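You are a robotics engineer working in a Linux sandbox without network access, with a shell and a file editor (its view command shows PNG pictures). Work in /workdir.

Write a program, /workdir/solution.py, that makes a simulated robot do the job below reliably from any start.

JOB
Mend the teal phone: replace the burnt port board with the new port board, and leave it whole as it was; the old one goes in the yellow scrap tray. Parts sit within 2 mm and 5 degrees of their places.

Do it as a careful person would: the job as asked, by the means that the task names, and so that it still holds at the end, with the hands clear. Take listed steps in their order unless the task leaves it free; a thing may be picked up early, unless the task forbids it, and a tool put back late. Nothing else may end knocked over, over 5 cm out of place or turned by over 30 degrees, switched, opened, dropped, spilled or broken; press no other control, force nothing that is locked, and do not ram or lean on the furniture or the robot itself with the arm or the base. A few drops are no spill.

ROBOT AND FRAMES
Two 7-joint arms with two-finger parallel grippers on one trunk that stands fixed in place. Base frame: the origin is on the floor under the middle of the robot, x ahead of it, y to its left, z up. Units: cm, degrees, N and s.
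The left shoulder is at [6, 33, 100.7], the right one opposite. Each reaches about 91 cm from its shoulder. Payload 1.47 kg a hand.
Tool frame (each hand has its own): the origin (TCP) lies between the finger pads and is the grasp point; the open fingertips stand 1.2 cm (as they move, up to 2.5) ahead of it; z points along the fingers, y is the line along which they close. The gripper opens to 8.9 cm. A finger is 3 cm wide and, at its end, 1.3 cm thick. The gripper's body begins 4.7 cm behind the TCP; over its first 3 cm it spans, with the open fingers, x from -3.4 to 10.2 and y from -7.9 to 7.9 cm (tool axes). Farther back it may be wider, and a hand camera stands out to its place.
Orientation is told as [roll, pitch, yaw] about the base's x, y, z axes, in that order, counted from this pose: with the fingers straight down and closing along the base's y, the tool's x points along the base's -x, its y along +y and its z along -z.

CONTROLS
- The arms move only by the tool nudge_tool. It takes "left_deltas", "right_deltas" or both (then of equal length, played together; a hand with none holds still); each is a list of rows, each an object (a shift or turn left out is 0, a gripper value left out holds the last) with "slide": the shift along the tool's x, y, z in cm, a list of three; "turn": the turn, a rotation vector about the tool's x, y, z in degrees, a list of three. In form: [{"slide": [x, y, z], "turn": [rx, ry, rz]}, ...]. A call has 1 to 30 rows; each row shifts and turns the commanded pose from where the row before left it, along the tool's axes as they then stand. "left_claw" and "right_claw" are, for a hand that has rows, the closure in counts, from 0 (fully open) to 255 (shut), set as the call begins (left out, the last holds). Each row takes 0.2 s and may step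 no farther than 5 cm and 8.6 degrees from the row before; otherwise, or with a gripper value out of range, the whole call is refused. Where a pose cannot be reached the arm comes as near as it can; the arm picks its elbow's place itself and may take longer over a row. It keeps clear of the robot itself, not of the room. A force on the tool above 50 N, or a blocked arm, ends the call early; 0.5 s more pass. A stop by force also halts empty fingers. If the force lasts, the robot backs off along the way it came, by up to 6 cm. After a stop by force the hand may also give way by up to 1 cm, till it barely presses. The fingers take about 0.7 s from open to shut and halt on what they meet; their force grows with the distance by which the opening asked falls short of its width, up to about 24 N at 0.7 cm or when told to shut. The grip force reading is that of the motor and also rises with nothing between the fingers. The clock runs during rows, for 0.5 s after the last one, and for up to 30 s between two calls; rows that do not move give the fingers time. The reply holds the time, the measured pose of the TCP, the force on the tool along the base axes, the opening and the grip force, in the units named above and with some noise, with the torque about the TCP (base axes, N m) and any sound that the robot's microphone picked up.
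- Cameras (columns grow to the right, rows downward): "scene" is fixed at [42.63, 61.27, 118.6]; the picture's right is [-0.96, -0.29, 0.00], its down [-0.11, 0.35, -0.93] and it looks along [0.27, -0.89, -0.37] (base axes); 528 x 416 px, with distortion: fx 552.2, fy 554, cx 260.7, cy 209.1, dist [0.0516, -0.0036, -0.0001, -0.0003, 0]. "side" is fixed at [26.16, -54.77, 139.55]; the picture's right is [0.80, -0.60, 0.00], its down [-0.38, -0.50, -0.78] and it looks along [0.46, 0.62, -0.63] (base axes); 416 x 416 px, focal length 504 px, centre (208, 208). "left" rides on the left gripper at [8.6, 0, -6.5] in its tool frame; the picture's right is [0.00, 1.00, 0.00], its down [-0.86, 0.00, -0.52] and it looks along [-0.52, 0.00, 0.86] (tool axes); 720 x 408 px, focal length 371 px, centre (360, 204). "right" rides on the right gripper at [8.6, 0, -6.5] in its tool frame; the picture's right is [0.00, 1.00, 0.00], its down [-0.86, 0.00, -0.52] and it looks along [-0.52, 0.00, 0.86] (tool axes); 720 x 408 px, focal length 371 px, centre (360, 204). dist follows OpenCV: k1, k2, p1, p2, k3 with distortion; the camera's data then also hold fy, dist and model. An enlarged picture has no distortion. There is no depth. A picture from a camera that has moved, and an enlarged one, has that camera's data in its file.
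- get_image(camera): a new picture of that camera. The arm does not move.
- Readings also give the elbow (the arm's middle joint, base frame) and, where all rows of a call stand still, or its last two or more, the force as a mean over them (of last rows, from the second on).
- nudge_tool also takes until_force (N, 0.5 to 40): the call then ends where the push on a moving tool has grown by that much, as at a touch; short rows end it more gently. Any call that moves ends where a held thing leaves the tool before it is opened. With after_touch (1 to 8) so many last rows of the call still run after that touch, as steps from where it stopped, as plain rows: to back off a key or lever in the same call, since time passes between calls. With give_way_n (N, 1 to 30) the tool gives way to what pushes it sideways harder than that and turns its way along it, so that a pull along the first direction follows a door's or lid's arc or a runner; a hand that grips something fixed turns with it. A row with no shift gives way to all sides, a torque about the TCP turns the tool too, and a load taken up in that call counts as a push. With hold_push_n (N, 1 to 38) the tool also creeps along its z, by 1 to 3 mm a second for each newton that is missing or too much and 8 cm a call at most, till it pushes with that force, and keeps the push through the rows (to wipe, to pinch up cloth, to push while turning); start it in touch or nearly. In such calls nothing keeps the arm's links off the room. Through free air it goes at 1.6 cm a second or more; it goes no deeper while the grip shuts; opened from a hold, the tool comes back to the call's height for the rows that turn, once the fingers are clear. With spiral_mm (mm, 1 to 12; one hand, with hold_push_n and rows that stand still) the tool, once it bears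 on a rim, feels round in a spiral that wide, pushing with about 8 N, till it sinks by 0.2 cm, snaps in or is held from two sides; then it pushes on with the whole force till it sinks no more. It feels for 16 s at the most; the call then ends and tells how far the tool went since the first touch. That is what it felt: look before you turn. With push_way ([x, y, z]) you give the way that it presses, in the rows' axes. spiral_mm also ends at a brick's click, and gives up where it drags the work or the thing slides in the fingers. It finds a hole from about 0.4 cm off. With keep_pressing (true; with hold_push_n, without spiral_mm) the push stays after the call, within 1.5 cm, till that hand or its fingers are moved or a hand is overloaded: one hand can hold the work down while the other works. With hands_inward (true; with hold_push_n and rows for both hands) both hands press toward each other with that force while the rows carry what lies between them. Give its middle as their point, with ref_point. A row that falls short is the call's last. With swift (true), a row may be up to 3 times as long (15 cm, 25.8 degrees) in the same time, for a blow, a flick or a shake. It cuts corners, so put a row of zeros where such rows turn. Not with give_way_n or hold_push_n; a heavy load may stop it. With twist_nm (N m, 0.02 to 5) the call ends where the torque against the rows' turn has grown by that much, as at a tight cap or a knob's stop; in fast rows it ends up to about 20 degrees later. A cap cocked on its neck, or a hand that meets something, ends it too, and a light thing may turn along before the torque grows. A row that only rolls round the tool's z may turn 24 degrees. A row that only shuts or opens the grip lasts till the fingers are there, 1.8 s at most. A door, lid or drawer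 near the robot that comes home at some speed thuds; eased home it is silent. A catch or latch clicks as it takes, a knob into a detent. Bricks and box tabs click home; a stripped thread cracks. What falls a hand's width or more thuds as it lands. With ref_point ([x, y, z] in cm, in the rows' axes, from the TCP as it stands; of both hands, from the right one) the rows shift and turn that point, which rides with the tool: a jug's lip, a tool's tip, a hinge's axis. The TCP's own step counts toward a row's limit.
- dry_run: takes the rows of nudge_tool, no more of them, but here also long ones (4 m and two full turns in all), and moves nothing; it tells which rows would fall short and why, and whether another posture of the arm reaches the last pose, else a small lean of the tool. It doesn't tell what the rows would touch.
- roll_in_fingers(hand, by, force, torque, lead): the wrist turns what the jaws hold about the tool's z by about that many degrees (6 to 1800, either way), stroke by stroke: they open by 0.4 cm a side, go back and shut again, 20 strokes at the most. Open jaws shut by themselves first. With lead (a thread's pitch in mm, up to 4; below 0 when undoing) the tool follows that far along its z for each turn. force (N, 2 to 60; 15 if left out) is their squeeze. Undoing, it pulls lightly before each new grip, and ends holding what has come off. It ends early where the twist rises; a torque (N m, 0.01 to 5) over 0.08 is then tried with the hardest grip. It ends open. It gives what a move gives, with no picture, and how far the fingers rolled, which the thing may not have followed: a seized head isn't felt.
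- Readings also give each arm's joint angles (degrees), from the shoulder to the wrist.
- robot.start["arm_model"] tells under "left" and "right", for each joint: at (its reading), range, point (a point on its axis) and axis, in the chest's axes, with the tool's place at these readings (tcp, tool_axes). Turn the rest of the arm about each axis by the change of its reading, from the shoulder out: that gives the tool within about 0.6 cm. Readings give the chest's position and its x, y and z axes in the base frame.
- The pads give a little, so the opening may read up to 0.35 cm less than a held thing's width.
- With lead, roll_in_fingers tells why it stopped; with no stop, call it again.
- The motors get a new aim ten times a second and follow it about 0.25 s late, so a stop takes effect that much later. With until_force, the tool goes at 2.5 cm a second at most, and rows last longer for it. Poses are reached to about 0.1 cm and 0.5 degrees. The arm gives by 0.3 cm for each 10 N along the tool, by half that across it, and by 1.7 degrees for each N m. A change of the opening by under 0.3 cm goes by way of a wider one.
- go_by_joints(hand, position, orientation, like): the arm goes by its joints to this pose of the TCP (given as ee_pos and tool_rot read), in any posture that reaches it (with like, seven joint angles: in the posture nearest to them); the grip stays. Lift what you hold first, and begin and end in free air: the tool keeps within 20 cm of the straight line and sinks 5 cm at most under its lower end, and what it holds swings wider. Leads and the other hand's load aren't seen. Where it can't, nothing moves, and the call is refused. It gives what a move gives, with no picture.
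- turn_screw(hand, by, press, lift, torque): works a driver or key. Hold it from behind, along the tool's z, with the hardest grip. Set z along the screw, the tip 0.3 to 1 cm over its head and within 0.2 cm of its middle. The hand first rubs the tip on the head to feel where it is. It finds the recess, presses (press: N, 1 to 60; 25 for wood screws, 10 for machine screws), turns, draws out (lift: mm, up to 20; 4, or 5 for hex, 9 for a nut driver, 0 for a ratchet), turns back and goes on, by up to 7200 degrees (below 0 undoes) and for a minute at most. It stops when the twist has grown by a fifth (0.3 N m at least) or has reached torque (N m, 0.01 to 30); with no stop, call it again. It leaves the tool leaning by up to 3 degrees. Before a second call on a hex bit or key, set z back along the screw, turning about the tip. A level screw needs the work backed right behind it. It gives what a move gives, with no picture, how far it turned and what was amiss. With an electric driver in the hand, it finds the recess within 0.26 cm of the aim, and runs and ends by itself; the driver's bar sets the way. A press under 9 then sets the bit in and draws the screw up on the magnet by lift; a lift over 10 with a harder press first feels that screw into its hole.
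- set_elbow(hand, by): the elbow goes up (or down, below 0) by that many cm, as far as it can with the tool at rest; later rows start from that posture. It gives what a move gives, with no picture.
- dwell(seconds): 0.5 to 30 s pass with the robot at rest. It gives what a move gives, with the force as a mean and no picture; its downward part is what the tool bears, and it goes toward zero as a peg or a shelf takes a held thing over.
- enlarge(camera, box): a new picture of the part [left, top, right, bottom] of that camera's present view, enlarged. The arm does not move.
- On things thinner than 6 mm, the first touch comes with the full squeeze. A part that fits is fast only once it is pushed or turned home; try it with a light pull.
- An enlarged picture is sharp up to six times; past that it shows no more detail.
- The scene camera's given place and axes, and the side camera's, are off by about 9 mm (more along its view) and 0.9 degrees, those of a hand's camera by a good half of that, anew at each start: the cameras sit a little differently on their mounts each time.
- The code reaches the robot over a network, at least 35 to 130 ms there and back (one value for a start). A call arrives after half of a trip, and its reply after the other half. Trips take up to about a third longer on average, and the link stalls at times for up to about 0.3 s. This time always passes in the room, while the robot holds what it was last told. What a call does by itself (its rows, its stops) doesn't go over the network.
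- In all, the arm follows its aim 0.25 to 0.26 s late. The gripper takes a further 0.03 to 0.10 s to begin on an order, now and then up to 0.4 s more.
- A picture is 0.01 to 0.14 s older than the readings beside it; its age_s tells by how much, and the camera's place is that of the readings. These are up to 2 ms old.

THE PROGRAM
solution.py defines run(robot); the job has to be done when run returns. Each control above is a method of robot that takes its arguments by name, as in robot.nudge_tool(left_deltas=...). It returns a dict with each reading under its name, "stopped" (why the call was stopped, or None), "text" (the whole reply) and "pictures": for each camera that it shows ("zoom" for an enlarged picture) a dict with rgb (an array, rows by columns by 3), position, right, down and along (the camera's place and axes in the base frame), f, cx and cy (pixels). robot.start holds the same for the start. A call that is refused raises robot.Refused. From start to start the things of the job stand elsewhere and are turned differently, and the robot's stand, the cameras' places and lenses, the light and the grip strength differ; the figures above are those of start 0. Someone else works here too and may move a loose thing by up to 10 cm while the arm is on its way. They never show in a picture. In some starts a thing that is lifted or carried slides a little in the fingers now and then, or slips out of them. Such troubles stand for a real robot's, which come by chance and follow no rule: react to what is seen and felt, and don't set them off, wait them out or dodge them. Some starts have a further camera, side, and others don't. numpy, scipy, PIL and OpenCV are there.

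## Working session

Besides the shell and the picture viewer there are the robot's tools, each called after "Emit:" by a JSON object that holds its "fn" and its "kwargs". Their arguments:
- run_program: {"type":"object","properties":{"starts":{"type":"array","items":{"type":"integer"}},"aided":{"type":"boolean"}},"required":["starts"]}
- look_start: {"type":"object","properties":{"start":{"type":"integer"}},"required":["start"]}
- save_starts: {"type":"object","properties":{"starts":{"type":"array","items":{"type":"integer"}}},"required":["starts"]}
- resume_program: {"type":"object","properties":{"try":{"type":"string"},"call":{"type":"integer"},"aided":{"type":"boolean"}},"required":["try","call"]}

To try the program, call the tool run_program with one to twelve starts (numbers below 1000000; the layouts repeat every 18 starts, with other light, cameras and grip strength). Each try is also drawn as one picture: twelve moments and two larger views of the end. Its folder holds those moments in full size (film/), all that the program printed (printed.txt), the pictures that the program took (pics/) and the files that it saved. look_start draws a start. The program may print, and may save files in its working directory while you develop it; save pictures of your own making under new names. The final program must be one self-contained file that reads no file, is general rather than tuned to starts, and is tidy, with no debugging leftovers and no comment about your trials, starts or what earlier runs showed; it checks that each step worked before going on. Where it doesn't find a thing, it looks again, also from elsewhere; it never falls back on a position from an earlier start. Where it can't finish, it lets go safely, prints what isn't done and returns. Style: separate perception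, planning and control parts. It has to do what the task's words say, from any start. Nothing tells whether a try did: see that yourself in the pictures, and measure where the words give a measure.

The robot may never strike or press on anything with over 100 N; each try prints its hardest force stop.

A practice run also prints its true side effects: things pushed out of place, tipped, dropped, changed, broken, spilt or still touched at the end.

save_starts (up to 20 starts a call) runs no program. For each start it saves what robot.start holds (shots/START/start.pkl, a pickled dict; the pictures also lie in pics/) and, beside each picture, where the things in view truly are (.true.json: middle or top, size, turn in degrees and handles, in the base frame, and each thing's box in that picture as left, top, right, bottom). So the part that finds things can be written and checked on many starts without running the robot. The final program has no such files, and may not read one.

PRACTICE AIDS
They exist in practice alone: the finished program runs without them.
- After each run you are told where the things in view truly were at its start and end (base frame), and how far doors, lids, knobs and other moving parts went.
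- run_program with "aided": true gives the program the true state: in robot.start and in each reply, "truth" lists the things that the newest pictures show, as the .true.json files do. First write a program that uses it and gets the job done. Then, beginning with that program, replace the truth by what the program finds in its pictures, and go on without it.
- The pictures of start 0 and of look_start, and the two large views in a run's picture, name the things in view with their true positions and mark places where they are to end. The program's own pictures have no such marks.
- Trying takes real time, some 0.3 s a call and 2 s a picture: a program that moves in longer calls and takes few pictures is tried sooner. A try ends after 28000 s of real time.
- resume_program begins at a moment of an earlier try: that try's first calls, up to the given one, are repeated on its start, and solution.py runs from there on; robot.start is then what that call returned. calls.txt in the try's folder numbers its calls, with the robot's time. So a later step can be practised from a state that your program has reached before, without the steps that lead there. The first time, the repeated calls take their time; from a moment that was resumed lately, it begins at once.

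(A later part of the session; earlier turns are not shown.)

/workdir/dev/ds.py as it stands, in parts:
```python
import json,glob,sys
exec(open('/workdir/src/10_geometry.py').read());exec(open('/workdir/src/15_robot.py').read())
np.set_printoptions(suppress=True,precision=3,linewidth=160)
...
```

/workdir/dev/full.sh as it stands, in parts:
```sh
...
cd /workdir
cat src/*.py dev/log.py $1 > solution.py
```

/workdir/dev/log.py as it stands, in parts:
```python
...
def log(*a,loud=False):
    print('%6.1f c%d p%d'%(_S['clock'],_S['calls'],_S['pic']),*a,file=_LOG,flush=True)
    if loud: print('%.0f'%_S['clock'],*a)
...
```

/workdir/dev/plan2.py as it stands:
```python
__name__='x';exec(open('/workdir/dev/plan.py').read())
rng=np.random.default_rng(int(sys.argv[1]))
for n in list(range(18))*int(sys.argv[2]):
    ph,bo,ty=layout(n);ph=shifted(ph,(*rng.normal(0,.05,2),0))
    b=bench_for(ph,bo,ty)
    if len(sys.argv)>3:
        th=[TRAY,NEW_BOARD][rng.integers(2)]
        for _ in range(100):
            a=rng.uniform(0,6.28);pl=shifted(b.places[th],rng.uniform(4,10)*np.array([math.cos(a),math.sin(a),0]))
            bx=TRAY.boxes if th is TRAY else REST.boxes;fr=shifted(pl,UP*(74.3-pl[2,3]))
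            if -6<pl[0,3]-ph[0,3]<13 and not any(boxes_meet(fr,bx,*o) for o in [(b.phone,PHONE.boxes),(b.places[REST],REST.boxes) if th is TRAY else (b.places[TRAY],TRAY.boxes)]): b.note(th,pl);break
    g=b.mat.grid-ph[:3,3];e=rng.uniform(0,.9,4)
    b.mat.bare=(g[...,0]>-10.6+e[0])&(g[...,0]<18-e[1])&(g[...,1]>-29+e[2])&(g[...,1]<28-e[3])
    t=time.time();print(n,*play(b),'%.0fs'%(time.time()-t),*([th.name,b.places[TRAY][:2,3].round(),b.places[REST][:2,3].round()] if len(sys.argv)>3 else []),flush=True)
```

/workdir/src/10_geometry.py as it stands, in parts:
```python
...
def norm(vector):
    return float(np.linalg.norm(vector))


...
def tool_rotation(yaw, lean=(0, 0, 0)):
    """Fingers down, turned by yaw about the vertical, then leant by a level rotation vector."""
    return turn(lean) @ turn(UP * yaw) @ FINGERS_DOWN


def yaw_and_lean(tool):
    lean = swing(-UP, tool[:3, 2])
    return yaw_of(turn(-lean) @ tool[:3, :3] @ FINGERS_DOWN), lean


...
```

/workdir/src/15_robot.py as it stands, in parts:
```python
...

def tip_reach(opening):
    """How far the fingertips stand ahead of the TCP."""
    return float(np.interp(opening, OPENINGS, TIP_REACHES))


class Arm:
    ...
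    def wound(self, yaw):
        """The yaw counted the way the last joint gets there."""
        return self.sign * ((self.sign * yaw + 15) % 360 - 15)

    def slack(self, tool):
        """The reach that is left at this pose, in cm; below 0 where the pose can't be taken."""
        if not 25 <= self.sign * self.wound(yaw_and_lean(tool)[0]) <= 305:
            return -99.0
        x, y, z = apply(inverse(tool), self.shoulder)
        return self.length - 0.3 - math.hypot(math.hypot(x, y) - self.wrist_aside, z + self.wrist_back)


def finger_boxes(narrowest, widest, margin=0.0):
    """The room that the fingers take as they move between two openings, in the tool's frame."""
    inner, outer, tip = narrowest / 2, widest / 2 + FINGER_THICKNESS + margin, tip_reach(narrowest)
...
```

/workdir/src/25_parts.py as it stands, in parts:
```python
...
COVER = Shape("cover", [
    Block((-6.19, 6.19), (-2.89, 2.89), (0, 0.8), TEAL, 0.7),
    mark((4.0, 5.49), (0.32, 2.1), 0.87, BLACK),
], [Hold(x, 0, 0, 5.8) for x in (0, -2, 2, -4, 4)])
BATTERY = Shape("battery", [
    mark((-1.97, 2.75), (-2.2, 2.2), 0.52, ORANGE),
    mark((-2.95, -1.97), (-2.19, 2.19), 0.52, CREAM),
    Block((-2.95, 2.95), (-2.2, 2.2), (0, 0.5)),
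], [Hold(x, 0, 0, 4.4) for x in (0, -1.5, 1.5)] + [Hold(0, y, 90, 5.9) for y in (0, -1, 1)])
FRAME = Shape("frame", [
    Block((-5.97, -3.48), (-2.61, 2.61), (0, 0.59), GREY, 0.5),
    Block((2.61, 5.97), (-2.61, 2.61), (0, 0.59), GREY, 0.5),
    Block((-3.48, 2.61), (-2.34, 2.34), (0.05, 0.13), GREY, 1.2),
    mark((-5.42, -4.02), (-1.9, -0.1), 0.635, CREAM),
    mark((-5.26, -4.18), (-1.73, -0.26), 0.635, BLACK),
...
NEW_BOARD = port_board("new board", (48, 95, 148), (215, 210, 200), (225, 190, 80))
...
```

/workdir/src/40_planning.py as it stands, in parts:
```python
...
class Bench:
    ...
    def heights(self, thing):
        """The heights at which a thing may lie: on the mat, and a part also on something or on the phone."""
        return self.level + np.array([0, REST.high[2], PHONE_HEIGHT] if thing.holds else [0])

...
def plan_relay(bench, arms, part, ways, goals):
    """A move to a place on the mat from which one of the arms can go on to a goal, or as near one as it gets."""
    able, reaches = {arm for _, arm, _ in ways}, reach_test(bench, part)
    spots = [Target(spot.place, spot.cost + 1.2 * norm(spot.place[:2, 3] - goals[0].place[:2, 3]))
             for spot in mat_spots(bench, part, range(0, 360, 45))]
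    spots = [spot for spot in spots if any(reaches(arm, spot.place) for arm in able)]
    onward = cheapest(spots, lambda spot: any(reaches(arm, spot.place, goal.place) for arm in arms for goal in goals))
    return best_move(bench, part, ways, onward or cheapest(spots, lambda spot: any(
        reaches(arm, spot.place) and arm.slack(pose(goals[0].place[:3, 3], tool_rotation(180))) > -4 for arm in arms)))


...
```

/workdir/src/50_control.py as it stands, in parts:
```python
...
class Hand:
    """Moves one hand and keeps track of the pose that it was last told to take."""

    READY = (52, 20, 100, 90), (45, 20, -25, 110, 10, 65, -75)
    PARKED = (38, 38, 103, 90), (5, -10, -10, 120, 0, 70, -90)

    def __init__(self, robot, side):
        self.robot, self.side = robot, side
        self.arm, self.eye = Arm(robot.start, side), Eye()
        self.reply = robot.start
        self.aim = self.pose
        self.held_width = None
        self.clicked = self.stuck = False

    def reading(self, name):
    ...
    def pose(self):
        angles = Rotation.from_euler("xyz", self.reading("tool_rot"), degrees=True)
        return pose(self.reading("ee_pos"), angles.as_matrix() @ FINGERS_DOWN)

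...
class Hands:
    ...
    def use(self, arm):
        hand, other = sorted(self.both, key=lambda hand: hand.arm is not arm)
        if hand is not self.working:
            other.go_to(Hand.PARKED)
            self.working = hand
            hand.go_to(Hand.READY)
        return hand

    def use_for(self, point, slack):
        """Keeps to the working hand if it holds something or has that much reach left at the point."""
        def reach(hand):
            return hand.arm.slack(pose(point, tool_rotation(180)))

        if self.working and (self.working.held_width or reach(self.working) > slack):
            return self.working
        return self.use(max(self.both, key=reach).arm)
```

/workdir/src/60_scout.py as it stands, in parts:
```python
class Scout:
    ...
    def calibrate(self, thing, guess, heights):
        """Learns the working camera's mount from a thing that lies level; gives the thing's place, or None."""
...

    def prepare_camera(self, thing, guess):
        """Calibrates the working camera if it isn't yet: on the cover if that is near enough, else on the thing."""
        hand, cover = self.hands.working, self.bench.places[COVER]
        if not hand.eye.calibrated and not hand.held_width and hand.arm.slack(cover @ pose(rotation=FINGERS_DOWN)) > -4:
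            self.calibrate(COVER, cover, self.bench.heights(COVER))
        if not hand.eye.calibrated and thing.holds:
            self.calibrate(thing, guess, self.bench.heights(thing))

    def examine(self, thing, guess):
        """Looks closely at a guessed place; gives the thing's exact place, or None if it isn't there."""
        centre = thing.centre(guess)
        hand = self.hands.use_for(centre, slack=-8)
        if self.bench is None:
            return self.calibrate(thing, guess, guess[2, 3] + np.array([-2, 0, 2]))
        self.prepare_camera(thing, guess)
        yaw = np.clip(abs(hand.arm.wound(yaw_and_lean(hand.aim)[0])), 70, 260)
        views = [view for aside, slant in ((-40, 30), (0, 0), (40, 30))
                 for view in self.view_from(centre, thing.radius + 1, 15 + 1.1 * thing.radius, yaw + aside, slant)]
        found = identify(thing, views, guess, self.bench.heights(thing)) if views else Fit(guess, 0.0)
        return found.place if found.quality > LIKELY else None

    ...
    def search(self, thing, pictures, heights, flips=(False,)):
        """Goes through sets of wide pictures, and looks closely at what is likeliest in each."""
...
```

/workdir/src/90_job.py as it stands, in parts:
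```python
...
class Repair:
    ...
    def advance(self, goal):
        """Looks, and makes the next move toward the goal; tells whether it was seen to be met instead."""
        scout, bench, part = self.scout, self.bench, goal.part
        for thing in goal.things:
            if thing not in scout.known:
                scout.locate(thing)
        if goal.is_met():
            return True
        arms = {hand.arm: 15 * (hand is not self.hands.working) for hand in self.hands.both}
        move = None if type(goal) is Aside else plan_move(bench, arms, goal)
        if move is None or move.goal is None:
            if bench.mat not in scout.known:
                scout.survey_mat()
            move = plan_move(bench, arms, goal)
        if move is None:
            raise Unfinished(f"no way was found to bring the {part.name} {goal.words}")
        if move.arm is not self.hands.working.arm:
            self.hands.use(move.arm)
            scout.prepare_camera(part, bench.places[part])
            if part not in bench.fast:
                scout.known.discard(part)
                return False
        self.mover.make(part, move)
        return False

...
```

```bash
cd /workdir && cat > dev/sum.sh <<'E'
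#!/bin/bash
# short summary of runs
for r in "$@"; do echo "== $r: snaps $(grep -c 'heard: snap' runs/$r/log.txt)"; grep -E 'plan_move|SETBACK|DONE.*InSeat|seat |END' runs/$r/log.txt | cut -c1-170; done
E
chmod +x dev/sum.sh; dev/sum.sh 030_start3 030_start10; awk '$1>135 && $1<225' runs/030_start13/log.txt | cut -c1-200
```

```text
== 030_start3: snaps 3
  44.4 c24 p11 plan_move cover Aside Aside left w5.8 cost 2 tool [67.99  6.03 78.61] yaw 270 lean [-0. -0.] -> [67.99 25.03 74.24] y-90.0 t0.0 (0.6s)
  80.5 c44 p16 plan_move battery Aside Aside left w4.4 cost 2 tool [67.99  6.44 78.98] yaw 270 lean [-0. -0.] -> [60.99  6.03 74.24] y180.0 t0.0 (0.9s)
 114.2 c66 p21 plan_move frame Aside Aside left w5.2 cost 2 tool [67.99  1.73 78.71] yaw 270 lean [-0. -0.] -> [75.99 28.03 74.24] y-90.0 t0.0 (0.4s)
 154.7 c88 p27 plan_move burnt board InTray InTray left w1.6 cost 22 tool [68.05 11.   79.3 ] yaw 180 lean [ -0. -20.] -> [73.07 -8.08 74.61] y-102.6 t0.0 (0.7s)
 188.9 c113 p34 plan_move new board InSeat InSeat left w1.6 cost 17 tool [ 63.45 -13.12  78.15] yaw 263 lean [-7. -3.] -> [67.99 11.   76.39] y-90.0 t0.0 (0.1s)
 212.0 c127 p35 seat new board clicked False miss [ 0.05 -0.03  0.07] (0.0s)
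 223.1 c135 p38 advance DONE new board InSeat [ 0.07  0.01  0.02  0.    0.   -0.24] (0.2s)
 223.1 c135 p38 plan_move frame InSeat InSeat left w5.2 cost 2 tool [76.06 23.65 76.55] yaw 270 lean [ 0. -0.] -> [67.99  6.03 76.39] y-90.0 t0.0 (0.1s)
 240.8 c146 p39 seat frame clicked True miss [ 0.   -0.03 -0.  ] (0.0s)
 251.5 c154 p42 advance DONE frame InSeat [ 0.04 -0.01 -0.01  0.   -0.   -0.09] (0.2s)
 251.5 c154 p42 plan_move battery InSeat InSeat left w4.4 cost 2 tool [60.93  5.92 76.68] yaw 180 lean [-0.  0.] -> [67.99  6.44 76.54] y-90.0 t0.0 (0.6s)
 272.1 c167 p43 seat battery clicked True miss [ 0.   -0.04  0.  ] (0.0s)
 283.8 c175 p46 advance DONE battery InSeat [ 0.05 -0.   -0.03  0.    0.   -0.09] (0.2s)
 283.8 c175 p46 plan_move cover InSeat InSeat left w5.8 cost 2 tool [68.18 25.17 76.44] yaw 90 lean [0. 0.] -> [67.99  6.03 76.39] y-90.0 t0.0 (0.1s)
 308.3 c191 p47 seat cover clicked True miss [-0.   -0.01 -0.03] (0.0s)
 319.8 c199 p50 advance DONE cover InSeat [-0.    0.   -0.02  0.    0.    0.07] (0.2s)
 339.1 c213 p56 END real 365 cpu 15
== 030_start10: snaps 3
  45.9 c24 p11 plan_move cover Aside Aside left w5.8 cost 2 tool [68.    6.   78.57] yaw 270 lean [ 0. -0.] -> [63.  24.  74.2] y-89.9 t0.0 (0.7s)
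  83.0 c44 p16 plan_move battery Aside Aside left w4.4 cost 2 tool [68.    6.41 78.94] yaw 90 lean [ 0. -0.] -> [61.   6.  74.2] y0.1 t0.0 (0.9s)
 116.4 c64 p21 plan_move frame Aside Aside left w5.2 cost 2 tool [68.    1.7  78.66] yaw 270 lean [ 0. -0.] -> [ 65.  -10.   74.2] y-179.9 t0.0 (1.0s)
 154.5 c86 p27 plan_move burnt board InTray InTray left w1.6 cost 2 tool [67.99 10.97 78.92] yaw 180 lean [ 0. -0.] -> [74.41 18.3  74.57] y-96.6 t0.0 (0.3s)
 229.1 c131 p43 plan_move new board InSeat NoneType right w1.6 cost 16 tool [ 76.76 -13.93  78.15] yaw -111 lean [ 7. -3.] -> [61.   1.  74.2] y0.0 t0.0 (4.8s)
 238.8 c135 p45 plan_move new board InSeat NoneType right w1.6 cost 16 tool [ 76.76 -13.93  78.15] yaw -111 lean [ 7. -3.] -> [61.   1.  74.2] y0.0 t0.0 (5.9s)
 274.2 c155 p49 plan_move new board InSeat InSeat left w1.6 cost 2 tool [60.99  1.07 76.84] yaw 269 lean [0. 0.] -> [67.99 10.97 76.35] y-89.9 t0.0 (0.3s)
 290.0 c164 p52 plan_move new board InSeat InSeat left w1.6 cost 2 tool [61.01  1.08 76.8 ] yaw 269 lean [-0. -0.] -> [67.99 10.97 76.35] y-89.9 t0.0 (0.4s)
 336.8 c187 p53 seat new board clicked False miss [-0.    0.    0.11] (0.1s)
 348.0 c195 p56 advance DONE new board InSeat [-0.01 -0.01  0.03  0.   -0.    0.23] (0.3s)
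 348.0 c195 p56 plan_move frame InSeat InSeat left w5.2 cost 2 tool [60.64 -9.92 76.53] yaw 180 lean [ 0. -0.] -> [68.    6.   76.35] y-89.9 t0.0 (0.3s)
 369.3 c209 p57 seat frame clicked True miss [-0.02 -0.04 -0.02] (0.0s)
 380.2 c217 p60 advance DONE frame InSeat [ 0.    0.01  0.03 -0.    0.    0.17] (0.2s)
 380.2 c217 p60 plan_move battery InSeat InSeat left w4.4 cost 2 tool [61.01  6.12 76.63] yaw 180 lean [ 0. -0.] -> [68.    6.41 76.5 ] y-89.9 t0.0 (0.5s)
 400.9 c229 p61 seat battery clicked True miss [-0.02 -0.01  0.01] (0.0s)
 412.6 c237 p64 advance DONE battery InSeat [ 0.    0.01  0.   -0.   -0.   -0.22] (0.2s)
 412.6 c237 p64 plan_move cover InSeat InSeat left w5.8 cost 2 tool [63.03 24.14 76.39] yaw 270 lean [ 0. -0.] -> [68.    6.   76.35] y-89.9 t0.0 (0.3s)
 432.9 c248 p65 seat cover clicked True miss [ 0.01  0.04 -0.03] (0.0s)
 443.7 c256 p68 advance DONE cover InSeat [-0.01  0.02 -0.   -0.    0.    0.4 ] (0.1s)
 467.6 c270 p74 END real 502 cpu 33
 136.6 c75 p21     . l 5 [76.0, 23.75, 76.63] [-0.1, -0.1, -90.0] F [-0.4, -0.2, -0.1] w 5.24 27.5 stopped in row 5 (left hand): the force on the tool changed 
 138.0 c76 p21     . l 3 [76.0, 23.75, 76.62] [-0.1, -0.1, -90.0] F [1.0, -0.5, 0.1] w 6.25 0.1 
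 140.1 c77 p21     . l 7 [76.05, 23.66, 81.91] [-0.1, -0.1, -90.0] F [0.7, -0.1, -0.1] w 6.25 0.0 
 142.3 c78 p21     . l 8 [75.3, 27.51, 88.6] [0.0, 2.1, -135.0] F [-0.4, 0.8, 0.5] w 8.87 0.1 
 144.9 c80 p22     . l 9 [74.57, 22.68, 87.53] [0.2, 22.1, -105.1] F [0.0, -0.4, 0.4] w 8.87 0.0 
 147.9 c82 p23     . l 11 [75.0, 29.43, 88.52] [0.0, -8.1, -60.1] F [0.8, 0.0, -0.6] w 8.87 0.0 
 147.9 c83 p24 identify frame q0.89 [75.99 27.98 74.22] y-90.0 t0.0 eye [-0.143, -0.257, -0.066, 0.188, 0.202, 0.352] TRUE [76.0, 28.0, 74.5] y-90 t0 (0.2s)
 147.9 c83 p24 advance DONE frame Aside  (0.3s)
 149.6 c84 p24     . l 2 [72.87, 29.57, 95.02] [0.1, -8.1, -60.1] F [-0.4, -0.2, 1.0] w 8.87 0.0 
 154.4 c85 p24     . l 0 [38.01, 38.01, 103.05] [-0.1, -0.1, 90.1] F [-0.2, -0.6, 0.3] w 8.87 0.1 
 154.4 c85 p24 go_to left (38, 38, 103, 90) (0.0s)
 155.9 c86 p24     . r 0 [51.91, -19.97, 99.92] [-0.3, -0.3, -90.0] F [0.1, 0.4, -0.2] w 8.87 0.0 
 155.9 c86 p24 go_to right (52, 20, 100, 90) (0.0s)
 158.6 c87 p24     . r 10 [77.55, -12.41, 88.25] [0.0, 22.3, -119.8] F [0.2, -0.6, 0.1] w 8.87 0.0 
 159.9 c89 p25     . r 3 [77.54, -12.42, 88.23] [0.0, 22.3, -119.8] F [-0.9, 0.1, 0.3] w 8.87 0.0 
 161.7 c91 p26     . r 5 [76.37, -11.69, 88.21] [0.0, 22.6, -135.2] F [-1.2, -0.5, -0.3] w 8.87 0.1 
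 161.7 c92 p27 identify scrap tray q0.35 [80.13 -8.12 74.2 ] y90.3 t0.0 eye [0.0, 0.0, 0.0, 0.0, 0.0, 0.0] TRUE [80.5, -8.0, 75.1] y-90 t0 (0.2s)
 164.7 c93 p27     . r 10 [74.79, -11.61, 89.15] [0.0, 22.4, -179.9] F [-0.8, 0.1, 0.3] w 8.87 0.1 
 166.3 c95 p28     . r 4 [74.86, -3.72, 88.94] [0.0, 22.4, -179.9] F [-0.4, 0.9, 0.0] w 8.87 0.0 
 166.3 c96 p29 scan scrap tray 1 0.68 [80.19 -7.64 74.2 ] y90.0 t0.0 (0.1s)
 169.1 c97 p29     . r 10 [76.48, -11.56, 88.1] [0.2, 22.4, -135.0] F [1.1, -0.6, -0.3] w 8.87 0.0 
 171.9 c99 p30     . r 10 [74.94, -7.72, 88.14] [-0.5, 22.2, 179.8] F [-0.7, 0.5, 0.2] w 8.87 0.1 
 174.3 c101 p31     . r 8 [75.56, -4.79, 88.24] [-0.4, 22.4, 149.8] F [-0.4, -0.2, 0.9] w 8.87 0.0 
 174.3 c102 p32 identify scrap tray q0.31 [80.27 -8.05 74.21] y90.3 t0.0 eye [0.0, 0.0, 0.0, 0.0, 0.0, 0.0] TRUE [80.5, -8.0, 75.1] y-90 t0 (0.2s)
 176.9 c103 p32     . r 8 [59.61, -5.51, 98.16] [-0.3, 22.3, 179.8] F [-0.3, -0.3, 0.0] w 8.87 0.2 
 178.7 c105 p33     . r 5 [59.57, 5.28, 98.2] [-0.3, 22.3, 179.8] F [0.4, 0.3, -0.2] w 8.87 0.1 
 178.7 c106 p34 scan scrap tray 1 0.14 [75.77 -7.9  74.2 ] y45.0 t0.0 (0.2s)
 181.6 c107 p34     . r 10 [73.71, -10.17, 88.93] [-0.1, 12.4, -135.2] F [0.1, 0.2, -0.9] w 8.87 0.0 
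 184.4 c109 p35     . r 10 [70.35, -7.81, 88.2] [-0.5, 22.6, 179.8] F [-0.5, 0.4, -0.6] w 8.87 0.1 
 186.8 c111 p36     . r 8 [73.05, -6.26, 89.07] [-0.4, 12.0, 149.9] F [0.6, -1.0, 0.9] w 8.87 0.0 
 186.8 c112 p37 identify scrap tray q0.33 [80.05 -8.08 74.2 ] y90.3 t0.0 eye [0.0, 0.0, 0.0, 0.0, 0.0, 0.0] TRUE [80.5, -8.0, 75.1] y-90 t0 (0.2s)
 189.8 c113 p37     . r 10 [59.61, -29.31, 98.15] [-0.4, 22.2, 180.0] F [0.0, 1.3, 0.2] w 8.87 0.0 
 191.5 c115 p38     . r 5 [59.35, -18.13, 98.13] [-0.4, 22.2, 179.9] F [0.1, 0.1, -0.1] w 8.87 0.0 
 191.5 c116 p39 scan scrap tray 0  (0.1s)
 194.6 c117 p39     . r 11 [59.68, 17.17, 98.23] [-0.1, 22.2, -165.1] F [-0.7, -0.3, 0.2] w 8.87 0.2 
 196.4 c119 p40     . r 5 [56.0, 27.07, 96.79] [-0.3, 32.4, -165.1] F [-0.2, 0.2, 0.1] w 8.87 0.0 
 196.4 c120 p41 scan scrap tray 1 0.22 [78.64 -4.   74.2 ] y30.0 t0.0 (0.1s)
 200.0 c121 p41     . r 13 [76.1, -8.77, 88.21] [0.0, 22.5, -119.9] F [-0.4, 0.3, 0.1] w 8.87 0.1 
 202.8 c123 p42     . r 10 [73.38, -5.41, 88.19] [-0.2, 22.6, -165.1] F [-0.2, 0.7, -0.1] w 8.87 0.0 
 205.2 c125 p43     . r 8 [73.36, -2.4, 88.08] [-0.4, 22.3, 165.0] F [-0.9, 0.2, 0.0] w 8.87 0.0 
 205.2 c126 p44 identify scrap tray q0.31 [80.23 -7.94 74.2 ] y-89.7 t0.0 eye [0.0, 0.0, 0.0, 0.0, 0.0, 0.0] TRUE [80.5, -8.0, 75.1] y-90 t0 (0.2s)
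 208.1 c127 p44     . r 10 [46.55, -5.44, 98.01] [-0.3, 22.2, 179.9] F [0.1, 0.4, -0.2] w 8.87 0.0 
 209.9 c129 p45     . r 5 [46.39, 5.77, 98.24] [-0.3, 22.3, 179.9] F [0.1, 0.1, 0.3] w 8.87 0.1 
 209.9 c130 p46 scan scrap tray 0  (0.1s)
 213.0 c131 p46     . r 11 [46.67, -29.34, 97.83] [-0.3, 22.3, 179.9] F [-0.1, -1.0, 0.0] w 8.87 0.1 
 214.8 c133 p47     . r 5 [46.62, -18.13, 97.81] [-0.3, 22.3, 179.9] F [0.5, -0.6, -0.2] w 8.87 0.1 
 214.8 c134 p48 scan scrap tray 0  (0.1s)
 218.1 c135 p48     . r 12 [46.58, 18.6, 98.22] [-0.3, 22.3, 179.9] F [0.4, 0.4, 0.0] w 8.87 0.2 
 219.5 c137 p49     . r 5 [47.16, 25.19, 98.52] [-3.8, 22.7, -168.7] F [0.4, -16.3, 0.9] w 8.87 0.1 
 219.5 c137 p49 SETBACK in advance the right hand fell short
 220.5 c138 p49     . r 2 [47.22, 25.26, 99.39] [-3.1, 22.3, -168.8] F [4.7, -11.9, -0.8] w 8.87 0.1 
 223.8 c139 p49     . r 0 [51.99, -20.01, 100.04] [-0.1, 0.1, -90.0] F [0.1, 0.7, -0.1] w 8.87 0.0 
 223.8 c139 p49 go_to right (52, 20, 100, 90) (0.0s)
```

```bash
cd /workdir && cat > dev/q.py <<'E'
import sys,re,glob,collections
d=collections.defaultdict(list)
for pat in sys.argv[1:]:
  for f in sorted(glob.glob(f'/workdir/runs/{pat}*/log.txt')):
    for l in open(f):
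        m=re.search(r'(identify|calibrate_eye|fit) (\D+?) (?:n\d+ )?q([\d.]+)',l)
        if m: d[m[1],m[2]].append(float(m[3]))
for k in sorted(d): print(k,len(d[k]),*sorted(d[k])[:14],'..',max(d[k]))
E
python3 dev/q.py 029 030_start3 030_start10; grep -E 'calibrate_eye|tray' runs/030_start10/log.txt | cut -c1-190; ls runs/030_start13/pics | sed -n 50,62p
```

```text
('calibrate_eye', 'cover') 4 0.88 0.91 0.91 0.93 .. 0.93
('calibrate_eye', 'new board') 1 0.83 .. 0.83
('fit', 'battery') 3 0.88 0.88 0.88 .. 0.88
('fit', 'cover') 3 0.8 0.81 0.88 .. 0.88
('fit', 'frame') 3 0.87 0.88 0.89 .. 0.89
('fit', 'new board') 4 0.74 0.78 0.82 0.83 .. 0.83
('fit', 'scrap tray') 3 0.61 0.68 0.75 .. 0.75
('identify', 'battery') 7 0.94 0.94 0.95 0.95 0.95 0.95 0.96 .. 0.96
('identify', 'burnt board') 6 0.81 0.81 0.83 0.85 0.86 0.88 .. 0.88
('identify', 'cover') 11 0.77 0.77 0.79 0.82 0.83 0.84 0.88 0.88 0.88 0.88 0.91 .. 0.91
('identify', 'frame') 6 0.8 0.82 0.85 0.89 0.93 0.95 .. 0.95
('identify', 'new board') 9 0.79 0.8 0.83 0.83 0.84 0.84 0.85 0.87 0.88 .. 0.88
('identify', 'scrap tray') 6 0.76 0.78 0.78 0.8 0.87 0.94 .. 0.94
  38.2 c20 p9 calibrate_eye cover n9 q0.88 [68.    6.   76.35] y-89.9 t0.0 eye [0.132, 0.312, 0.967, -0.327, -0.713, -0.669] TRUE [68.0, 6.0, 76.8] y-90 t0 (1.6s)
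  45.9 c24 p11 scan scrap tray 1 0.73 [74.46 18.2  74.2 ] y-45.0 t0.0 (0.2s)
 154.5 c86 p27 identify scrap tray q0.80 [74.41 18.3  74.17] y-51.6 t0.0 eye [0.132, 0.312, 0.967, -0.327, -0.713, -0.669] TRUE [74.4, 18.3, 75.1] y-52 t0 (0.1s)
 166.8 c94 p28 fit scrap tray q0.61 [-0.08 -0.11 -0.02] (0.0s)
 217.7 c125 p40 calibrate_eye new board n9 q0.83 [ 77.13 -13.04  75.41] y-21.3 t0.0 eye [-0.498, -0.0, -0.119, 0.387, 0.154, 0.527] TRUE [77.1, -13.0, 75.6] y-21 t0 (3.3s)
 452.6 c262 p71 identify scrap tray q0.78 [74.4  18.31 74.16] y-51.6 t0.0 eye [0.132, 0.312, 0.967, -0.327, -0.713, -0.669] TRUE [74.4, 18.3, 75.1] y-52 t0 (0.1s)
086_left.png
101_zoom.json
101_zoom.png
103_zoom.json
103_zoom.png
105_zoom.json
105_zoom.png
111_zoom.json
111_zoom.png
113_zoom.json
113_zoom.png
115_zoom.json
115_zoom.png
```

```bash
cd /workdir && python3 - <<'E'
def sub(p,a,b):
    s=open(p).read();assert s.count(a)==1,(p,a,s.count(a));open(p,'w').write(s.replace(a,b))
sub('src/15_robot.py','''

def tip_reach''','''
# Poses in free air for the left hand, mirrored for the right: x, y, z and yaw, and the joint angles to be near.
READY = (52, 20, 100, 90), (45, 20, -25, 110, 10, 65, -75)
PARKED = (34, 42, 103, 90), (5, -10, -10, 120, 0, 70, -90)


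def tip_reach''')
sub('src/15_robot.py','''        if not 25 <= self.sign * self.wound(yaw_and_lean(tool)[0]) <= 305:
''','''        near_other_hand = norm(tool[:2, 3] * (1, -self.sign) - PARKED[0][:2]) < 28
        if near_other_hand or not 25 <= self.sign * self.wound(yaw_and_lean(tool)[0]) <= 305:
''')
sub('src/50_control.py','''    READY = (52, 20, 100, 90), (45, 20, -25, 110, 10, 65, -75)
    PARKED = (38, 38, 103, 90), (5, -10, -10, 120, 0, 70, -90)

''','')
import glob
for p in glob.glob('src/*.py'):
    s=open(p).read();open(p,'w').write(s.replace('Hand.READY','READY').replace('Hand.PARKED','PARKED'))
s=open('src/60_scout.py').read();a=s.index('    def prepare_camera');b=s.index('    def examine')
s=s[:a]+'''    def prepare_camera(self):
        """Calibrates the working camera if it isn't yet, on the largest part that lies near enough."""
        hand, bench = self.hands.working, self.bench
        for part in (COVER, FRAME, BATTERY, NEW_BOARD):
            if not hand.eye.calibrated and part in bench.places and hand.arm.slack_at(bench.places[part][:3, 3]) > -4:
                self.calibrate(part, bench.places[part], bench.heights(part))

'''+s[b:]
s=s.replace('self.prepare_camera(thing, guess)','self.prepare_camera()')
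open('src/60_scout.py','w').write(s)
sub('src/90_job.py','scout.prepare_camera(part, bench.places[part])','scout.prepare_camera()')
sub('src/15_robot.py','''z + self.wrist_back)
''','''z + self.wrist_back)

    def slack_at(self, point):
        return self.slack(pose(point, tool_rotation(180)))
''')
sub('src/40_planning.py','arm.slack(pose(goals[0].place[:3, 3], tool_rotation(180)))','arm.slack_at(goals[0].place[:3, 3])')
sub('src/50_control.py','''        def reach(hand):
            return hand.arm.slack(pose(point, tool_rotation(180)))

        if self.working and (self.working.held_width or reach(self.working) > slack):
            return self.working
        return self.use(max(self.both, key=reach).arm)
''','''        if self.working and (self.working.held_width or self.working.arm.slack_at(point) > slack):
            return self.working
        return self.use(max((hand.arm for hand in self.both), key=lambda arm: arm.slack_at(point)))
''')
E
sed -n 1,20p src/15_robot.py; python3 dev/plan2.py 0 1 | cut -c1-120; dev/full.sh
```

```text
# ======================================================================
# The robot's build
# ======================================================================

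CAMERA_MOUNT = pose((8.6, 0, -6.5), turn((0, -31.15, 0)) @ turn((0, 0, 90)))
CLEAR_SIGHT = (22, 0)
OPENINGS = (0, 1.9, 3.67, 4.68, 5.8, 6.47, 7.5, 8.9)
TIP_REACHES = (2.45, 2.51, 2.45, 2.34, 2.15, 1.99, 1.75, 1.24)
CLAW_COUNTS = (255, 200, 150, 120, 90, 70, 40, 0)
WIDE_OPEN = OPENINGS[-1]
FINGER_HALF_WIDTH, FINGER_THICKNESS = 1.45, 1.3
GRIPPER_BODY = np.array([[(-3.6, -8.1, -7.7), (10.4, 8.1, -4.5)], [(-5.5, -8.1, -25.0), (11.5, 8.1, -7.7)]])

# Poses in free air for the left hand, mirrored for the right: x, y, z and yaw, and the joint angles to be near.
READY = (52, 20, 100, 90), (45, 20, -25, 110, 10, 65, -75)
PARKED = (34, 42, 103, 90), (5, -10, -10, 120, 0, 70, -90)


def tip_reach(opening):
    """How far the fingertips stand ahead of the TCP."""
0 coR(72,-14) baR(59,12) frR(60,-23) buR/7~1.2 neR frR baR coR 3s
1 coL(67,7) baL(58,22) frL(66,20) buL neL frL baL coL 3s
2 coL(63,6) baL(62,17) frL(53,25) buL/7~0.8 neL frL baL coL 3s
3 coL(68,25) baL(61,6) frL(77,13) buL/20~1.0 neL/8~1.5 frL baL coL 3s
4 coL(76,26) baL(66,32) frL(75,38) buL/7~1.5 neL frL baL coL 2s
5 coL(68,25) baL(62,6) frL(62,-3) buL/20~0.6 neL/7 frL baL coL 3s
6 coL(68,20) baL(62,1) frL(62,-8)/7 buR/7~1.4 neR/7~1.4 frR baR~1.3 coL 4s
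7 coR(67,-4) baR(58,12) frR(53,-21) buR neR frR baR coR 2s
8 coL(68,2) baL(58,17) frL(67,16) buR neR frL baL coL 3s
9 coL(72,11) baL(62,17) frL(60,-15) buR/7 neR frR baL coL 3s
10 coL(63,23) baL(61,6) frL(65,-10) buL neR(61,1)*/7~0.6 neL frL baL coL 8s
11 coL(67,23) baL(67,2) frL(57,30) buL neR/7 frL baL coL 3s
12 coL(68,2) baL(58,17) frL(67,16) buR neR frL baL coL 3s
13 coL(68,30) baL(65,-4) frL(77,13) buL/20~0.4 neR(62,8)* neL frL baL coL 8s
14 coR(67,-17) baR(58,12) frR(66,10)~0.9 buR neR frR~0.9 baR coR 3s
15 coL(67,11) baL(58,27) frL(67,25) buR/7 neR/7 frL baL coL 3s
16 coL(72,11) baL(62,17) frR(71,-4) buR/7 neR frR baL coL 3s
17 coL(72,21) baL(62,27) frL(70,-5)~1.4 buL neL frL~1.4 baL coL 2s
```

Emit:
{"fn": "run_program", "kwargs": {"starts": [13,6,11,2], "aided": true}}

```text
start 13: the program ran to its end; ended at 327 s after 203 calls; force stops 0; side effects: none; picture: runs/031_start13/film.png
truly, at the start (base frame, cm): new port board middle [70.3, -13.1, 75.6], turned -39.0 degrees; teal back cover middle [68.0, 11.0, 76.8], turned -90.0 degrees; scrap top [80.5, -8.0, 74.6], turned -90.0 degrees; orange phone middle [64.0, -31.0, 74.6], turned -86.0 degrees; board rest middle [70.3, -13.1, 74.8], turned -129.0 degrees
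truly, at the end (base frame, cm): new port board middle [70.3, -13.1, 75.6], turned -39.0 degrees; grey speaker frame middle [76.0, 28.1, 74.5], turned -90.0 degrees; orange phone battery middle [64.1, -5.0, 74.5], turned -90.0 degrees; teal back cover middle [68.0, 30.0, 74.6], turned -90.0 degrees; burnt port board middle [68.0, 16.0, 76.6], turned -90.0 degrees; scrap top [80.5, -8.0, 74.6], turned -90.0 degrees; orange phone middle [64.0, -31.0, 74.6], turned -86.0 degrees; board rest middle [70.3, -13.1, 74.8], turned -129.0 degrees; new phone screen middle [79.0, -32.0, 75.6], turned 90.0 degrees; screen rest middle [79.0, -32.0, 74.8], turned -90.0 degrees; yellow scrap tray middle [80.5, -8.0, 75.1], turned -90.0 degrees; screen press middle [67.5, -51.0, 76.5], turned -90.0 degrees
195 SETBACK in advance the right hand fell short
Starting over with the burnt board: the right hand fell short.
210 SETBACK in advance the right hand fell short
Starting over with the burnt board: the right hand fell short.
223 SETBACK in advance the right hand fell short
Starting over with the burnt board: the right hand fell short.
237 SETBACK in advance the right hand fell short
Starting over with the burnt board: the right hand fell short.
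251 SETBACK in advance the right hand fell short
Starting over with the burnt board: the right hand fell short.
264 SETBACK in advance the right hand fell short
Starting over with the burnt board: the right hand fell short.
279 SETBACK in advance the right hand fell short
Starting over with the burnt board: the right hand fell short.
295 SETBACK in advance the right hand fell short
Starting over with the burnt board: the right hand fell short.
308 SETBACK in advance the right hand fell short
Starting over with the burnt board: the right hand fell short.
322 SETBACK in advance the right hand fell short
Starting over with the burnt board: the right hand fell short.
The repair is not finished: the burnt board could not be brought into the scrap tray.
327 END real 399 cpu 24

start 6: the program ran to its end; ended at 443 s after 261 calls; force stops 0; side effects: none; picture: runs/031_start6/film.png
truly, at the start (base frame, cm): new port board middle [61.0, -20.5, 75.6], turned 23.0 degrees; teal back cover middle [68.0, 1.0, 76.8], turned -90.0 degrees; scrap top [74.6, -12.2, 74.6], turned -158.0 degrees; board rest middle [61.0, -20.5, 74.8], turned -67.0 degrees; orange phone middle [64.0, -41.0, 74.6], turned -86.0 degrees; yellow scrap tray middle [74.6, -12.2, 75.1], turned -158.0 degrees; new phone screen middle [79.0, -42.0, 75.6], turned 90.0 degrees; screen rest middle [79.0, -42.0, 74.8], turned -90.0 degrees
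truly, at the end (base frame, cm): new port board middle [68.0, 6.0, 76.6], turned -90.0 degrees; grey speaker frame middle [68.0, 1.0, 76.7], turned -90.0 degrees; orange phone battery middle [68.0, 1.4, 76.8], turned -90.0 degrees; teal back cover middle [68.0, 1.0, 76.8], turned -90.0 degrees; burnt port board middle [74.6, -12.2, 74.8], turned -69.0 degrees; scrap top [74.6, -12.2, 74.6], turned -158.0 degrees; board rest middle [61.0, -20.5, 74.8], turned -67.0 degrees; yellow scrap tray middle [74.6, -12.2, 75.1], turned -158.0 degrees; orange phone middle [64.0, -41.0, 74.6], turned -86.0 degrees; new phone screen middle [79.0, -42.0, 75.6], turned 90.0 degrees; screen rest middle [79.0, -42.0, 74.8], turned -90.0 degrees
316 SETBACK in advance the part slipped out of the fingers
Starting over with the battery: the part slipped out of the fingers.
The phone is whole again with its new port board, and the burnt one is in the scrap tray.
443 END real 507 cpu 25

start 11: the program ran to its end; ended at 386 s after 243 calls; force stops 0; side effects: none; picture: runs/031_start11/film.png
truly, at the start (base frame, cm): new port board middle [64.6, -17.3, 75.6], turned -9.0 degrees; teal back cover middle [58.0, 11.0, 76.8], turned -90.0 degrees; burnt port board middle [58.0, 16.0, 76.6], turned -90.0 degrees; scrap top [66.6, 11.5, 74.6], turned 10.0 degrees; orange phone middle [54.0, -31.0, 74.6], turned -86.0 degrees; board rest middle [64.6, -17.3, 74.8], turned -99.0 degrees; new phone screen middle [69.0, -32.0, 75.6], turned 90.0 degrees; screen rest middle [69.0, -32.0, 74.8], turned -90.0 degrees
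truly, at the end (base frame, cm): new port board middle [58.0, 16.0, 76.6], turned -90.0 degrees; grey speaker frame middle [58.0, 11.0, 76.7], turned -90.0 degrees; teal back cover middle [58.0, 11.0, 76.8], turned -90.0 degrees; burnt port board middle [66.6, 11.5, 74.8], turned -80.0 degrees; scrap top [66.6, 11.5, 74.6], turned 10.0 degrees; yellow scrap tray middle [66.6, 11.5, 75.1], turned 10.0 degrees; orange phone middle [54.0, -31.0, 74.6], turned -86.0 degrees; screen press middle [57.5, -51.0, 76.5], turned -90.0 degrees; phone leaflet middle [89.6, 12.8, 87.3], turned -90.0 degrees
The phone is whole again with its new port board, and the burnt one is in the scrap tray.
386 END real 478 cpu 19

start 2: the program ran to its end; ended at 359 s after 216 calls; force stops 0; side effects: none; picture: runs/031_start2/film.png
truly, at the start (base frame, cm): new port board middle [52.7, -10.6, 75.6], turned 7.0 degrees; teal back cover middle [53.0, 6.0, 76.8], turned -90.0 degrees; scrap top [65.5, -13.0, 74.6], turned -90.0 degrees; board rest middle [52.7, -10.6, 74.8], turned -83.0 degrees; orange phone middle [49.0, -36.0, 74.6], turned -86.0 degrees; yellow scrap tray middle [65.5, -13.0, 75.1], turned -90.0 degrees; new phone screen middle [64.0, -37.0, 75.6], turned 90.0 degrees; screen rest middle [64.0, -37.0, 74.8], turned -90.0 degrees
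truly, at the end (base frame, cm): new port board middle [53.0, 11.0, 76.6], turned -90.0 degrees; grey speaker frame middle [53.0, 6.0, 76.7], turned -90.0 degrees; orange phone battery middle [53.0, 6.4, 76.8], turned -90.0 degrees; teal back cover middle [53.0, 6.0, 76.8], turned -90.0 degrees; burnt port board middle [65.5, -11.5, 74.8], turned -135.0 degrees; scrap top [65.5, -13.0, 74.6], turned -90.0 degrees; orange phone middle [49.0, -36.0, 74.6], turned -86.0 degrees; screen press middle [52.5, -56.0, 76.5], turned -90.0 degrees; phone leaflet middle [84.9, 6.0, 87.3], turned -90.0 degrees; board rest middle [52.7, -10.6, 74.8], turned -83.0 degrees; new phone screen middle [64.0, -37.0, 75.6], turned 90.0 degrees; screen rest middle [64.0, -37.0, 74.8], turned -90.0 degrees; yellow scrap tray middle [65.5, -13.0, 75.1], turned -90.0 degrees
292 SETBACK in advance the cover is no longer where it was
Starting over with the cover: the cover is no longer where it was.
The phone is whole again with its new port board, and the burnt one is in the scrap tray.
359 END real 444 cpu 17
```

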